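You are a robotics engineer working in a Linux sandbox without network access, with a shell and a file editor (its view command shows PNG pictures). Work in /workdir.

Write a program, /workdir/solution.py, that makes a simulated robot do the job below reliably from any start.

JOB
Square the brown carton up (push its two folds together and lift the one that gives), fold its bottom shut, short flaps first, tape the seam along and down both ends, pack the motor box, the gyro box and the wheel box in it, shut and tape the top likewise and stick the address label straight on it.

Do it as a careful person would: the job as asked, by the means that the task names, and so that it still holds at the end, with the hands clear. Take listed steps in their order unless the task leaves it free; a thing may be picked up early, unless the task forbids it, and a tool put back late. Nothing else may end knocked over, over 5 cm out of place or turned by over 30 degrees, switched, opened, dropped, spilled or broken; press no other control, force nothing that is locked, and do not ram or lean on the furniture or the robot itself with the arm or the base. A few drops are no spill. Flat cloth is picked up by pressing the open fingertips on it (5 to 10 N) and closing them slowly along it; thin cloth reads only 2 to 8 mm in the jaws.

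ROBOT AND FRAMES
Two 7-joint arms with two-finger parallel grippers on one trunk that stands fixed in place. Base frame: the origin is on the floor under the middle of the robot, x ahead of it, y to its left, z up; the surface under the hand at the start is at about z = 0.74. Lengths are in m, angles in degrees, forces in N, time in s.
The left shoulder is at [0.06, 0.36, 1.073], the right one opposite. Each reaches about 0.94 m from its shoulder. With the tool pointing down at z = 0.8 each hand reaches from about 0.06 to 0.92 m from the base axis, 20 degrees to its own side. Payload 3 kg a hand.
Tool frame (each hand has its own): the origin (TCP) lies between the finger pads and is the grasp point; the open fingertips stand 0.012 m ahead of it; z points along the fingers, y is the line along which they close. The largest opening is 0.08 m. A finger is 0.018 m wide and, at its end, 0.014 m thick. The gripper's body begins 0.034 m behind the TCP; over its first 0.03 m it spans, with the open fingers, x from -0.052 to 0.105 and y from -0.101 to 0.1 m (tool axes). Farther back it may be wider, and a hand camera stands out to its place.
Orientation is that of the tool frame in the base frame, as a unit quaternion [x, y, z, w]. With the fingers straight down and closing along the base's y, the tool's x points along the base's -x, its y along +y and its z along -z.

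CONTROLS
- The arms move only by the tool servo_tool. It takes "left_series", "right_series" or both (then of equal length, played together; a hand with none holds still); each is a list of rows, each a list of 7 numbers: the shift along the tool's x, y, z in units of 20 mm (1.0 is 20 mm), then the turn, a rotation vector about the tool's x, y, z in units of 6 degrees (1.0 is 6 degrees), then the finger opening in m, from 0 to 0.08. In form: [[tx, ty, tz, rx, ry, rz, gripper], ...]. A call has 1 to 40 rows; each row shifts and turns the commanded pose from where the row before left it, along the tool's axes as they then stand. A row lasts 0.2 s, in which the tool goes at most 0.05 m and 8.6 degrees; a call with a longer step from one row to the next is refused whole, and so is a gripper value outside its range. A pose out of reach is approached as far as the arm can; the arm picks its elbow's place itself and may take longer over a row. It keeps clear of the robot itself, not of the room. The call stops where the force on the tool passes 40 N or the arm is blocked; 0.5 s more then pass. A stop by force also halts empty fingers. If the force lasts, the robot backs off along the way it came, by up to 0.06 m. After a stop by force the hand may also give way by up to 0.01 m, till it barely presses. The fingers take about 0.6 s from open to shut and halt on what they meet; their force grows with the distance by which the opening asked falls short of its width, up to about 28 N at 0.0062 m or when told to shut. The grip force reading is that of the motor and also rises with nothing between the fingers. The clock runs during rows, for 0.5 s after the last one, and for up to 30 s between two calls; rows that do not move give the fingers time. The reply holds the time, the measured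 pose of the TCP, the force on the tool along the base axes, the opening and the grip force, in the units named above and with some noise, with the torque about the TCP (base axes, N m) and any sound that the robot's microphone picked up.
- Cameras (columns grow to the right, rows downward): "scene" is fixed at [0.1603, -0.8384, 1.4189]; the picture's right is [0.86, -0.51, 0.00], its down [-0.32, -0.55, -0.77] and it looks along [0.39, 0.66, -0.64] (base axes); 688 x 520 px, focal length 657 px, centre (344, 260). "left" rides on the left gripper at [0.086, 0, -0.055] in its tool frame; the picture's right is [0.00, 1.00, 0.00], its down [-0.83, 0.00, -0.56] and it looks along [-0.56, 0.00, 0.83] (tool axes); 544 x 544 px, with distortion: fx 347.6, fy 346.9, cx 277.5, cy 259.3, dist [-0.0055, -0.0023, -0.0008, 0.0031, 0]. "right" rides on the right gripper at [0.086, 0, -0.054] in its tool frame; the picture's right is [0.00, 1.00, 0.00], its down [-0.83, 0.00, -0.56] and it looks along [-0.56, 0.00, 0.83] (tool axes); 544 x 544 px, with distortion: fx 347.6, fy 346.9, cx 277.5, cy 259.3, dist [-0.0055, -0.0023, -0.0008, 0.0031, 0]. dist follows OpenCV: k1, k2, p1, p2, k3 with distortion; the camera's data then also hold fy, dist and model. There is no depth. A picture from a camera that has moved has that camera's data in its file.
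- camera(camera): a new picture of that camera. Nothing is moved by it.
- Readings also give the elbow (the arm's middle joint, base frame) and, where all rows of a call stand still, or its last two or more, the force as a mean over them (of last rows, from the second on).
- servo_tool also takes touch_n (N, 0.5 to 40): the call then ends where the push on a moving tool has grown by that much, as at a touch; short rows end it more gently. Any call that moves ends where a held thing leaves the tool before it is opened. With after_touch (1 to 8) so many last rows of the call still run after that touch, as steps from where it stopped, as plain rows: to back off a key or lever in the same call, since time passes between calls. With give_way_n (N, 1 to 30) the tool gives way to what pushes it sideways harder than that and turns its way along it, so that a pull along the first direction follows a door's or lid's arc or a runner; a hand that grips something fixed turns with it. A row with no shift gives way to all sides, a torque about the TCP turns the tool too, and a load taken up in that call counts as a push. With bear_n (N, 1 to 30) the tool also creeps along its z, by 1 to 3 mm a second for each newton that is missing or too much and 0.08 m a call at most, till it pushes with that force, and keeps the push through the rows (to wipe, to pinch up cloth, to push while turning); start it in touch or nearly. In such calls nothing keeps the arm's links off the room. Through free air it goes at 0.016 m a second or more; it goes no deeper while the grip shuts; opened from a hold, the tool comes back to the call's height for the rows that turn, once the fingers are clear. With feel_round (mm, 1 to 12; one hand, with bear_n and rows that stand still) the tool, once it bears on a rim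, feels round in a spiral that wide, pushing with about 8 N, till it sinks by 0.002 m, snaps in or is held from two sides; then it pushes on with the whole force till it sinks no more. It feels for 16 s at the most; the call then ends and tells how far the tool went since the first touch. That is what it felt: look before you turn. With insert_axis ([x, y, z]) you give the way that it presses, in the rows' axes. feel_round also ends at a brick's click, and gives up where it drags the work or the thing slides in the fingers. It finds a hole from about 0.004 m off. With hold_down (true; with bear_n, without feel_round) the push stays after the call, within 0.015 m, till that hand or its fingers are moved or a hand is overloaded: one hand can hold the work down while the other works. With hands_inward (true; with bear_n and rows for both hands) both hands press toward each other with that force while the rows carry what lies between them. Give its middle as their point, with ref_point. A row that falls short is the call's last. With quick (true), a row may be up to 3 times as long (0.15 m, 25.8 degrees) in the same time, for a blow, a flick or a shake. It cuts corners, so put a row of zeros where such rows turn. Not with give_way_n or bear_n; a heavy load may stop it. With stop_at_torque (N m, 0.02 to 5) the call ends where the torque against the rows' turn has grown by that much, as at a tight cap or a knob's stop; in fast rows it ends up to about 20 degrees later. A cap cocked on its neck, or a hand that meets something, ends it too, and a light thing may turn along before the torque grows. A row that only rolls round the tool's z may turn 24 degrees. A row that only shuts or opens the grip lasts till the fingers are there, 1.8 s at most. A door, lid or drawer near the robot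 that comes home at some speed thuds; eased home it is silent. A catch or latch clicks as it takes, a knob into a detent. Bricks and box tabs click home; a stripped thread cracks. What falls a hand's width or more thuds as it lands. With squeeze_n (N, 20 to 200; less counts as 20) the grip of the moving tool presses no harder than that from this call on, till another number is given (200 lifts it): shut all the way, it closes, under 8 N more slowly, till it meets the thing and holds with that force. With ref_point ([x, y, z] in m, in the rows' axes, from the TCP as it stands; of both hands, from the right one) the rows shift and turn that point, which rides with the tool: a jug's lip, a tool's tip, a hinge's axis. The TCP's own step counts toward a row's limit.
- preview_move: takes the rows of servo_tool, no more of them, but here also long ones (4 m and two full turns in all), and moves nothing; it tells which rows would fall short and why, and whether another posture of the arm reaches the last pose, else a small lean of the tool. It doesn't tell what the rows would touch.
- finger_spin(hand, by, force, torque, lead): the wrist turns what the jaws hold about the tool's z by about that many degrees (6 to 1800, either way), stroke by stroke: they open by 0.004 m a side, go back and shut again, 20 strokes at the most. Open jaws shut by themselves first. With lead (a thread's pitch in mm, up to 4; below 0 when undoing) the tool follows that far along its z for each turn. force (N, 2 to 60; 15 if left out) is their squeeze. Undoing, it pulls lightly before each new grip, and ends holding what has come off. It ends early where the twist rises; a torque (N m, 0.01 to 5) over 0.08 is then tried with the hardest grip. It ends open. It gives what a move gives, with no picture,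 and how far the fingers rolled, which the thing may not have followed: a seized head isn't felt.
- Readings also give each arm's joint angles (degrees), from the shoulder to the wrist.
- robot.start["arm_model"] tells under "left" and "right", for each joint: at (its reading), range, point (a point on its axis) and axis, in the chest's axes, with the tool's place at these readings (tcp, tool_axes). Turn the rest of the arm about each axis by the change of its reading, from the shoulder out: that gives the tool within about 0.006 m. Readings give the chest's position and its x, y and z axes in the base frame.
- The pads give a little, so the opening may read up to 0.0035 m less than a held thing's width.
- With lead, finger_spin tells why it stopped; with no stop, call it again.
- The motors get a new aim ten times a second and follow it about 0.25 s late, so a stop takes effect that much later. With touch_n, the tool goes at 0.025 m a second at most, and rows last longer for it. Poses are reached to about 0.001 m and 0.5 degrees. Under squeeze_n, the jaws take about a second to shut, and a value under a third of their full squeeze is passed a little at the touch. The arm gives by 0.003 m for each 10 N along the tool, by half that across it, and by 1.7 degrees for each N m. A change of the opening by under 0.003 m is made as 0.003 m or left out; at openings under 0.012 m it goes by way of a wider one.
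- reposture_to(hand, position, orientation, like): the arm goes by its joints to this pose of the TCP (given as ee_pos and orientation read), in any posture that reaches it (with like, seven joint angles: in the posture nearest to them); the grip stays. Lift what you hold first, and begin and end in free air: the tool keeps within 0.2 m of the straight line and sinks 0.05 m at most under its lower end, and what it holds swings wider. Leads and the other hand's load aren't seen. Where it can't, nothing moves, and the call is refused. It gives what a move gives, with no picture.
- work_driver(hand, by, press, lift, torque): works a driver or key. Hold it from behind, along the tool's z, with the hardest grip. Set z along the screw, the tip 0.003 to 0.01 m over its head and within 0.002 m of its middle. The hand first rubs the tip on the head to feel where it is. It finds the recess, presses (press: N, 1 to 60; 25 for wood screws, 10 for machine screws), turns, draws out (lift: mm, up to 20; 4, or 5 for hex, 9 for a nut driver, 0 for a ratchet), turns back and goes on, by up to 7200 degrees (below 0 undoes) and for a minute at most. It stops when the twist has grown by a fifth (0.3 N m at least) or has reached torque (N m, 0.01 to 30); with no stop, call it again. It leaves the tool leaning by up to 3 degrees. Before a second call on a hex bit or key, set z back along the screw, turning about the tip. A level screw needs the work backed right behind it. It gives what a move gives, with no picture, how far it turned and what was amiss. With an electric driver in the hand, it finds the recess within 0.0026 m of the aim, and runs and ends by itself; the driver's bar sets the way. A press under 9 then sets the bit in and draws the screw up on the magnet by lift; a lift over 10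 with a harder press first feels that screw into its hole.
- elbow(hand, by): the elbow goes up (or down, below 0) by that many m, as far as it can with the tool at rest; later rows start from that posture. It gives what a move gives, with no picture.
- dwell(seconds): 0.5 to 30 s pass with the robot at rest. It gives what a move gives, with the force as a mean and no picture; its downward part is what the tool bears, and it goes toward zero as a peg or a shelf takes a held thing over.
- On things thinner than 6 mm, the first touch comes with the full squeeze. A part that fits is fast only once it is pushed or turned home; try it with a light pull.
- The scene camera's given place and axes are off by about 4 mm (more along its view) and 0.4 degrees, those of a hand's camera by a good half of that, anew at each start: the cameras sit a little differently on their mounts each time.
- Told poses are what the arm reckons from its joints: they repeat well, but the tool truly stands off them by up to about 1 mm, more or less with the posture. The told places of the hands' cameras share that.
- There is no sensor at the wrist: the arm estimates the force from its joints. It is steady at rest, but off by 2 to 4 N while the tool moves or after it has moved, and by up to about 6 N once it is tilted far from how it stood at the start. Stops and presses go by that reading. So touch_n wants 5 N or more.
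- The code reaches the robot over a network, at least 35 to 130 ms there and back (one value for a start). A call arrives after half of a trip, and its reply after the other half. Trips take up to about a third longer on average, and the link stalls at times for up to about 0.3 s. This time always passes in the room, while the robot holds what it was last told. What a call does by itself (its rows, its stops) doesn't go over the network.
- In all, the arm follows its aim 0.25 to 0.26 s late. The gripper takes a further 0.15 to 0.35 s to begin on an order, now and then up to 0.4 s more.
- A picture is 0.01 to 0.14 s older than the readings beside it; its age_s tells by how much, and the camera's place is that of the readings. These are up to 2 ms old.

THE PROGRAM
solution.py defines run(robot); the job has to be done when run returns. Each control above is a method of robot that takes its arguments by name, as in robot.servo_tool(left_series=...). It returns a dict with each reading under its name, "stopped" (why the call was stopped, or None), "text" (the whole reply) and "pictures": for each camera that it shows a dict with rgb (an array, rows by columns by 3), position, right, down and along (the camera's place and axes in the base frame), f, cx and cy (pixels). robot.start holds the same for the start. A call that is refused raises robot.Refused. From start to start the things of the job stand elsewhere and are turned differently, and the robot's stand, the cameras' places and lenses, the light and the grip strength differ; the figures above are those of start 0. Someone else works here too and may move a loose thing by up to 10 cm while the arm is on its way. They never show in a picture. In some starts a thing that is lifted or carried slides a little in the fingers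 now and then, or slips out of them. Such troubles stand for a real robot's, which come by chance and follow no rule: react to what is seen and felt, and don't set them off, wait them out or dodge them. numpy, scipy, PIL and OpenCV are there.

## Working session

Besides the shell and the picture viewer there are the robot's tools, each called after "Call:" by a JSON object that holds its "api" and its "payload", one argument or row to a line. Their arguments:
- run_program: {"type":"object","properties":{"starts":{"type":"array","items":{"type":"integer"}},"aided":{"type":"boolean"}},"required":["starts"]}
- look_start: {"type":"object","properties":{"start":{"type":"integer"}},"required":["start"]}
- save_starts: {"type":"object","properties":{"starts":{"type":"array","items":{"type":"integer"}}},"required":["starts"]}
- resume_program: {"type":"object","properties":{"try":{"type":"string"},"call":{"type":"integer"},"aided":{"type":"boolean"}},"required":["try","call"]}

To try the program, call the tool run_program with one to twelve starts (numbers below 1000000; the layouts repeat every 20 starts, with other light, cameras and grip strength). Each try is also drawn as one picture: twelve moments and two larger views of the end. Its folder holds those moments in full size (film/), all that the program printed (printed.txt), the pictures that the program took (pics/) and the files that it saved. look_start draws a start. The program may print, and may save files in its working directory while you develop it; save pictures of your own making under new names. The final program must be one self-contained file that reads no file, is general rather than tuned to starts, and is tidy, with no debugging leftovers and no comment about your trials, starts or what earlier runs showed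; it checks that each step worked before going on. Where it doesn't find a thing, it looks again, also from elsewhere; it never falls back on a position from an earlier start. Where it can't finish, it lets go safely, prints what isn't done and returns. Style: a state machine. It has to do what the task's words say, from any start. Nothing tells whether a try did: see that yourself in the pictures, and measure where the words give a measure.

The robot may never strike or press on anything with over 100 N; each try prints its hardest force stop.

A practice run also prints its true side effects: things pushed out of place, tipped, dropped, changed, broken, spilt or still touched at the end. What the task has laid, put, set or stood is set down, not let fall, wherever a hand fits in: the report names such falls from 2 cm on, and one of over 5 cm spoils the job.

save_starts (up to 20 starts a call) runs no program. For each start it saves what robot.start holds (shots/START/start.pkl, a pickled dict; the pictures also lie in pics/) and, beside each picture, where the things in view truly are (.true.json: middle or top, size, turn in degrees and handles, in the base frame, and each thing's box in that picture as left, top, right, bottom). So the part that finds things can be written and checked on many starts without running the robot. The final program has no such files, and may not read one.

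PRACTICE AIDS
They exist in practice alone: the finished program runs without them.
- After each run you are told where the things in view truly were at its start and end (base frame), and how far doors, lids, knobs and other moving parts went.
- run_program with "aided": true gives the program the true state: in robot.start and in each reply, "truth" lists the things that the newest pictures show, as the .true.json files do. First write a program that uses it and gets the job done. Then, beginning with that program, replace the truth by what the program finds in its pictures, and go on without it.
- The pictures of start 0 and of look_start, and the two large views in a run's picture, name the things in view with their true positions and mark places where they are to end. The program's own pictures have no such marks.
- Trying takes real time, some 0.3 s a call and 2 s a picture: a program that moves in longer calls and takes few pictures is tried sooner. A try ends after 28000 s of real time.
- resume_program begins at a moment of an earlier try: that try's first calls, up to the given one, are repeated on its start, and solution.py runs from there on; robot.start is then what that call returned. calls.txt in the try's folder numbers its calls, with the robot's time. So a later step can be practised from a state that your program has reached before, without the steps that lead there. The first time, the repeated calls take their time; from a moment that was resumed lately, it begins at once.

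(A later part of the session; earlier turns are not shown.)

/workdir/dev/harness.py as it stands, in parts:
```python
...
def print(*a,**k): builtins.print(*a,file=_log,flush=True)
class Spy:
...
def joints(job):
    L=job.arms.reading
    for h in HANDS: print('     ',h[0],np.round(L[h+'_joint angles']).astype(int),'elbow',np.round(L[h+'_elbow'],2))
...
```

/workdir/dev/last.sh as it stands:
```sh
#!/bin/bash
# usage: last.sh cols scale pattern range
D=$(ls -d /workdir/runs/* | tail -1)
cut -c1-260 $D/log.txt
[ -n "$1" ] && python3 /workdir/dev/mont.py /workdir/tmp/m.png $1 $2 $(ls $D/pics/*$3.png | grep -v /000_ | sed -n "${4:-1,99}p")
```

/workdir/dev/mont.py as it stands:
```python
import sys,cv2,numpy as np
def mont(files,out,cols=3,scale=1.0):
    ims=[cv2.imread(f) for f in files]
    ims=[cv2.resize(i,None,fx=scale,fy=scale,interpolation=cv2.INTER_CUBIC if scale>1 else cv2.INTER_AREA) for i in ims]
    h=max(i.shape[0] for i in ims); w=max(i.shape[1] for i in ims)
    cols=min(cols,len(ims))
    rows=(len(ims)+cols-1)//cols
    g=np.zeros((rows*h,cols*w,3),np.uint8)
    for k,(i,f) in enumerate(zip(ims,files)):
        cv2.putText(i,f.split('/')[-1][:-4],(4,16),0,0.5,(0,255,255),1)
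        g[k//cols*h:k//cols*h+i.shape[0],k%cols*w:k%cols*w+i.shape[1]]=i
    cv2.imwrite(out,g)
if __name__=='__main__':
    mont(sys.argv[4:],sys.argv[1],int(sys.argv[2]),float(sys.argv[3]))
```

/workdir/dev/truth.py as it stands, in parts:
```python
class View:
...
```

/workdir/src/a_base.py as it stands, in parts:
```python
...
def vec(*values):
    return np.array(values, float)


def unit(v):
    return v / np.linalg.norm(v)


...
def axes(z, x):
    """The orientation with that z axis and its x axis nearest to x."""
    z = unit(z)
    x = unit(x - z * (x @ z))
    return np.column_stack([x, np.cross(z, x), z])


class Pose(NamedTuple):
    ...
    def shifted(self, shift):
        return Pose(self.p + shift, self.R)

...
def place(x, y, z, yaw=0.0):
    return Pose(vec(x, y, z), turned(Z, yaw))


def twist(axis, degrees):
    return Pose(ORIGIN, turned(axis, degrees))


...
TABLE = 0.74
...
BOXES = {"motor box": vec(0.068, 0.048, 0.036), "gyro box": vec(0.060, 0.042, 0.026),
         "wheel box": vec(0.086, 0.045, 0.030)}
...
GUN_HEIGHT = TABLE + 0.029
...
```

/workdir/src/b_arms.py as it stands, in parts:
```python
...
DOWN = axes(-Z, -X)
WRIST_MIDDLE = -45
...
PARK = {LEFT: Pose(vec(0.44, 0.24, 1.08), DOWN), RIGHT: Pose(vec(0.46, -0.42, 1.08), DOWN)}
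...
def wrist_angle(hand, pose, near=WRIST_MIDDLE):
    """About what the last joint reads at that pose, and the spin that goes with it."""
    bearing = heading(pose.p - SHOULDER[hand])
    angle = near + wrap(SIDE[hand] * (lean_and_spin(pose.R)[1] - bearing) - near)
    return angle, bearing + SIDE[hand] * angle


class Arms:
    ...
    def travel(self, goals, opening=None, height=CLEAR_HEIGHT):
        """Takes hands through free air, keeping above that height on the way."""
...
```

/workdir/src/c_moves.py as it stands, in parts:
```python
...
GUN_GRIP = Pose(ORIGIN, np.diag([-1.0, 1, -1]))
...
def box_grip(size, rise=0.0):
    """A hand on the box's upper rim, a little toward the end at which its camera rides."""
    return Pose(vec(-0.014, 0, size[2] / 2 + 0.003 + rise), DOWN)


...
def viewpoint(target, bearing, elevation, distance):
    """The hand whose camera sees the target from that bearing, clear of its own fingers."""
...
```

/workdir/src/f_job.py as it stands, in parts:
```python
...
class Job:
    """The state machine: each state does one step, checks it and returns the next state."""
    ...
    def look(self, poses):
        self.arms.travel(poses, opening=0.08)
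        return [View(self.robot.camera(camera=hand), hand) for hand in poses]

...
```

```bash
cd /workdir; cat > dev/x4.py <<'E'
def run(robot):
    job=Job(Spy(robot)); arms=job.arms; job.robot.state='survey'
    views=job.look({hand: viewpoint(vec(0.5, y, TABLE), 180, 84, 0.5) for hand, y in ((LEFT, 0.08), (RIGHT, -0.38))}); joints(job)
    T={}
    for v in views: T.update(v.T)
    T.update(job.robot.camera(camera='scene')['T'])
    arms.travel({LEFT:PARK[LEFT]})
    views+=job.look({RIGHT: viewpoint(vec(0.62, -0.15, TABLE), 200, 72, 0.5)})
    T.update(views[-1].T); pickle.dump(T,open('T.pkl','wb'))
    def tr(n,views):
        t=views[0].T.get(n)
        if t and np.abs(vec(*t['centre'])-T[n]['centre']).max()>0.003: print('MOVED',n,T[n],t,job.robot.n)
    gun=place(*T['red tape gun']['centre'][:2],GUN_HEIGHT,T['red tape gun']['yaw'])@place(-0.0523,-0.0173,0)
    lab=place(*T['address label']['centre'],T['address label']['yaw']+90)
    job.robot.state='near'
    v=job.look({RIGHT:(gun@GUN_GRIP).shifted(0.12*Z),LEFT:viewpoint(lab.p,lab.yaw+180,70,0.22)}); tr('red tape gun',v); tr('address label',v[1:])
    arms.travel({RIGHT:PARK[RIGHT]}); job.robot.state='box'
    for n,size in BOXES.items():
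        box=place(*T[n]['centre'],T[n]['yaw'])
        box = min((box, box @ twist(Z, 180)), key=lambda pose: abs(wrist_angle(LEFT, pose @ box_grip(size))[0] - WRIST_MIDDLE))
        arms.travel({LEFT:box@box_grip(size,0.1)},height=0.92); tr(n,[View(job.robot.camera(camera=LEFT),LEFT)])
    arms.travel({LEFT:Pose(vec(0.2,0.5,1.0),DOWN),RIGHT:Pose(vec(0.25,-0.62,1.2),DOWN)})
E
cat src/a_base.py src/b_arms.py src/c_moves.py src/f_job.py dev/harness.py dev/truth.py dev/x4.py > solution.py
```

```text
(no output)
```

Call:
{"api": "run_program", "payload": {
  "starts": [20,21],
  "aided": true
}}

```text
start 20: the program crashed; ended at 25 s after 18 calls; force stops 0; side effects: none; picture: runs/046_start20/film.png
truly, at the start (base frame, m): brown carton middle [0.479, -0.247, 0.742], turned -110.0 degrees; motor box middle [0.318, -0.075, 0.758], turned 129.0 degrees; brown carton inside top [0.443, -0.234, 0.811], turned -110.0 degrees; gyro box middle [0.344, 0.023, 0.753], turned 149.0 degrees; wheel box middle [0.497, -0.043, 0.755], turned 80.0 degrees; address label middle [0.575, -0.051, 0.815], turned -88.0 degrees; label feeder middle [0.613, -0.049, 0.777], turned -88.0 degrees; brown carton back wall middle [0.433, -0.374, 0.75], turned to 178.0 degrees (shut 90.0, open 0.0); brown carton back top flap middle [0.507, -0.401, 0.75], turned to 0.0 degrees (shut 90.0, open 0.0); brown carton right wall middle [0.423, -0.4, 0.744], turned to 2.0 degrees (shut 90.0, open 0.0); brown carton right top flap middle [0.494, -0.426, 0.744], turned to -0.0 degrees (shut 90.0, open 0.0); red tape gun middle [0.544, -0.534, 0.769], turned -4.0 degrees; brown carton back bottom flap middle [0.358, -0.347, 0.75], turned to 0.0 degrees (shut 90.0,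 open 0.0); brown carton right bottom flap middle [0.352, -0.374, 0.744], turned to -0.0 degrees (shut 90.0, open 0.0); brown carton left bottom flap middle [0.418, -0.195, 0.748], turned to 0.0 degrees (shut 90.0, open 0.0); brown carton left wall middle [0.488, -0.221, 0.748], turned to 2.0 degrees (shut 90.0, open 0.0)
truly, at the end (base frame, m): brown carton middle [0.479, -0.247, 0.742], turned -110.0 degrees; motor box middle [0.318, -0.075, 0.758], turned 129.0 degrees; brown carton inside top [0.443, -0.234, 0.811], turned -110.0 degrees; gyro box middle [0.344, 0.023, 0.753], turned 149.0 degrees; wheel box middle [0.497, -0.043, 0.755], turned 80.0 degrees; address label middle [0.575, -0.051, 0.815], turned -88.0 degrees
truly, parts that move: brown carton back wall turns from 90 (shut) to 0 (open) degrees: 178 at the start, 178 to 178 on the way, 178 at the end; brown carton back top flap turns from 90 (shut) to 0 (open) degrees: 0 at the start, 0 to 0 on the way, 0 at the end; brown carton right wall turns from 90 (shut) to 0 (open) degrees: 2 at the start, 2 to 2 on the way, 2 at the end; brown carton right top flap turns from 90 (shut) to 0 (open) degrees: -0 at the start, -0 to -0 on the way, -0 at the end; brown carton back bottom flap turns from 90 (shut) to 0 (open) degrees: 0 at the start, 0 to 0 on the way, 0 at the end; brown carton right bottom flap turns from 90 (shut) to 0 (open) degrees: -0 at the start, -0 to -0 on the way, -0 at the end; brown carton left bottom flap turns from 90 (shut) to 0 (open) degrees: 0 at the start, 0 to 0 on the way, 0 at the end; brown carton left wall turns from 90 (shut) to 0 (open) degrees: 2 at the start, 2 to 2 on the way, 2 at the end
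Traceback (most recent call last):
  File "solution.py", line 916, in run
    arms.travel({LEFT:Pose(vec(0.2,0.5,1.0),DOWN),RIGHT:Pose(vec(0.25,-0.62,1.2),DOWN)})
    ~~~~~~~~~~~^^^^^^^^^^^^^^^^^^^^^^^^^^^^^^^^^^^^^^^^^^^^^^^^^^^^^^^^^^^^^^^^^^^^^^^^^
  File "solution.py", line 257, in travel
    self.move(ways, opening=opening, step=0.048, turn=8.4)
    ~~~~~~~~~^^^^^^^^^^^^^^^^^^^^^^^^^^^^^^^^^^^^^^^^^^^^^
  File "solution.py", line 227, in move
    return self.play(paths, **options)
           ~~~~~~~~~^^^^^^^^^^^^^^^^^^
  File "solution.py", line 211, in play
    raise Trouble("a pose was out of reach")
<run_path>.Trouble: a pose was out of reach

start 21: the program crashed; ended at 29 s after 18 calls; force stops 0; side effects: none; picture: runs/046_start21/film.png
truly, at the start (base frame, m): brown carton middle [0.47, -0.267, 0.742], turned -1.0 degrees; motor box middle [0.328, -0.058, 0.758], turned 0.0 degrees; brown carton inside top [0.469, -0.306, 0.811], turned -1.0 degrees; gyro box middle [0.294, 0.057, 0.753], turned -123.0 degrees; wheel box middle [0.472, -0.012, 0.755], turned -122.0 degrees; address label middle [0.593, -0.069, 0.815], turned -91.0 degrees; brown carton left bottom flap middle [0.441, -0.342, 0.748], turned to 0.0 degrees (shut 90.0, open 0.0); brown carton left wall middle [0.442, -0.267, 0.748], turned to 2.0 degrees (shut 90.0, open 0.0); brown carton front bottom flap middle [0.468, -0.346, 0.742], turned to 0.0 degrees (shut 90.0, open 0.0); brown carton left top flap middle [0.443, -0.192, 0.748], turned to 0.0 degrees (shut 90.0, open 0.0); label feeder middle [0.631, -0.069, 0.777], turned -91.0 degrees; brown carton front top flap middle [0.471, -0.188, 0.742], turned to 0.0 degrees (shut 90.0, open 0.0); brown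 carton back bottom flap middle [0.603, -0.349, 0.75], turned to 0.0 degrees (shut 90.0, open 0.0); brown carton back wall middle [0.605, -0.27, 0.75], turned to 178.0 degrees (shut 90.0, open 0.0); brown carton right bottom flap middle [0.631, -0.345, 0.744], turned to -0.0 degrees (shut 90.0, open 0.0); red tape gun middle [0.541, -0.554, 0.769], turned 10.0 degrees
truly, at the end (base frame, m): brown carton middle [0.47, -0.267, 0.742], turned -1.0 degrees; motor box middle [0.328, -0.058, 0.758], turned 0.0 degrees; brown carton inside top [0.469, -0.306, 0.811], turned -1.0 degrees; gyro box middle [0.294, 0.057, 0.753], turned -123.0 degrees; wheel box middle [0.472, -0.012, 0.755], turned -122.0 degrees; address label middle [0.593, -0.069, 0.815], turned -91.0 degrees
truly, parts that move: brown carton left bottom flap turns from 90 (shut) to 0 (open) degrees: 0 at the start, 0 to 0 on the way, 0 at the end; brown carton left wall turns from 90 (shut) to 0 (open) degrees: 2 at the start, 2 to 2 on the way, 2 at the end; brown carton front bottom flap turns from 90 (shut) to 0 (open) degrees: 0 at the start, 0 to 0 on the way, 0 at the end; brown carton left top flap turns from 90 (shut) to 0 (open) degrees: 0 at the start, 0 to 0 on the way, 0 at the end; brown carton front top flap turns from 90 (shut) to 0 (open) degrees: 0 at the start, 0 to 0 on the way, 0 at the end; brown carton back bottom flap turns from 90 (shut) to 0 (open) degrees: 0 at the start, 0 to 0 on the way, 0 at the end; brown carton back wall turns from 90 (shut) to 0 (open) degrees: 178 at the start, 178 to 178 on the way, 178 at the end; brown carton right bottom flap turns from 90 (shut) to 0 (open) degrees: -0 at the start, -0 to -0 on the way, -0 at the end
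Traceback (most recent call last):
  File "solution.py", line 916, in run
    arms.travel({LEFT:Pose(vec(0.2,0.5,1.0),DOWN),RIGHT:Pose(vec(0.25,-0.62,1.2),DOWN)})
    ~~~~~~~~~~~^^^^^^^^^^^^^^^^^^^^^^^^^^^^^^^^^^^^^^^^^^^^^^^^^^^^^^^^^^^^^^^^^^^^^^^^^
  File "solution.py", line 257, in travel
    self.move(ways, opening=opening, step=0.048, turn=8.4)
    ~~~~~~~~~^^^^^^^^^^^^^^^^^^^^^^^^^^^^^^^^^^^^^^^^^^^^^
  File "solution.py", line 227, in move
    return self.play(paths, **options)
           ~~~~~~~~~^^^^^^^^^^^^^^^^^^
  File "solution.py", line 211, in play
    raise Trouble("a pose was out of reach")
<run_path>.Trouble: a pose was out of reach
```

```bash
cd /workdir; dev/last.sh 4 0.8; ls runs | tail -2
```

```text
      l [23  6  5 97  9 95 28] elbow [0.16 0.31 1.38]
      r [ -1  -7  -1 111  -1  95  -2] elbow [ 0.1  -0.36  1.4 ]
   NOTE 18 ["left hand out of reach, approached as far as the arm can: row 22 (row 22: the arm would meet the robot's body; short by 0.025 m and 0.0 degrees)"]
046_start20
046_start21
```

View /workdir/tmp/m.png

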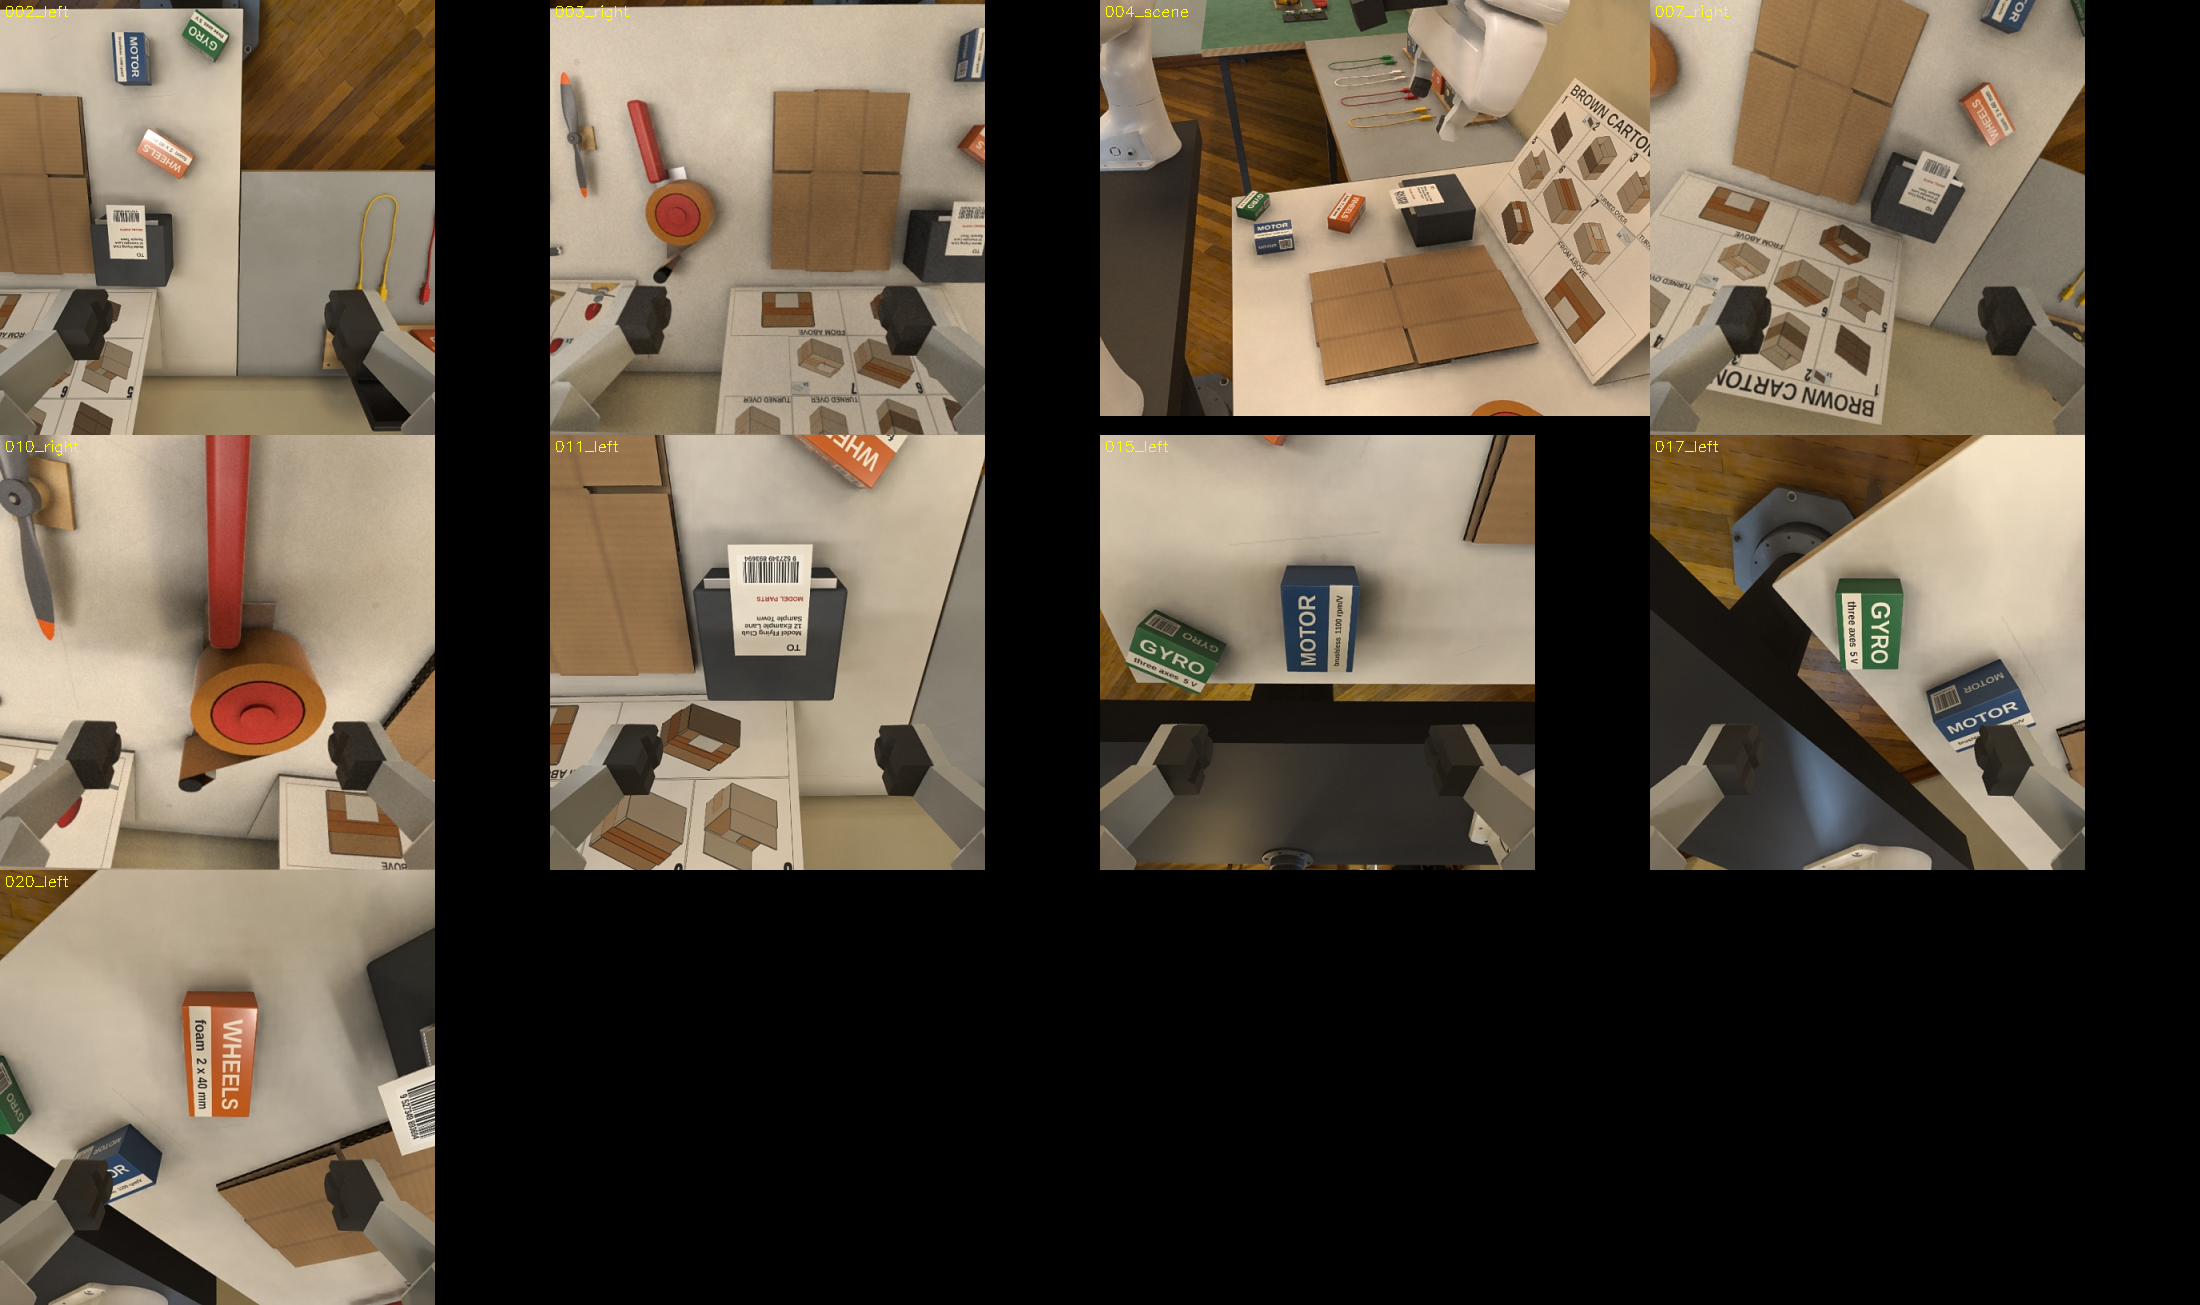

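```bash
cd /workdir; python3 - <<'E'
s=open('dev/x4.py').read()
s=s.replace("""    views=job.look({hand: viewpoint(vec(0.5, y, TABLE), 180, 84, 0.5) for hand, y in ((LEFT, 0.08), (RIGHT, -0.38))}); joints(job)
""","""    views=[]
    for x in (0.45,0.66): views+=job.look({hand: viewpoint(vec(x, y, TABLE), 180, 84 if x<0.5 else 78, 0.5) for hand, y in ((LEFT, 0.06), (RIGHT, -0.34))})
""").replace("""    T.update(job.robot.camera(camera='scene')['T'])
    arms.travel({LEFT:PARK[LEFT]})
    views+=job.look({RIGHT: viewpoint(vec(0.62, -0.15, TABLE), 200, 72, 0.5)})
    T.update(views[-1].T); """,'    ').replace("""    arms.travel({LEFT:Pose(vec(0.2,0.5,1.0),DOWN),RIGHT:Pose(vec(0.25,-0.62,1.2),DOWN)})
""","""    arms.travel({LEFT:Pose(vec(0.45,0.5,1.0),axes(unit(Y-Z),-Y)),RIGHT:Pose(vec(0.4,-0.62,1.2),axes(unit(-Y-Z),Y))})
""")
open('dev/x4.py','w').write(s)
E
cat src/a_base.py src/b_arms.py src/c_moves.py src/f_job.py dev/harness.py dev/truth.py dev/x4.py > solution.py
```

```text
(no output)
```

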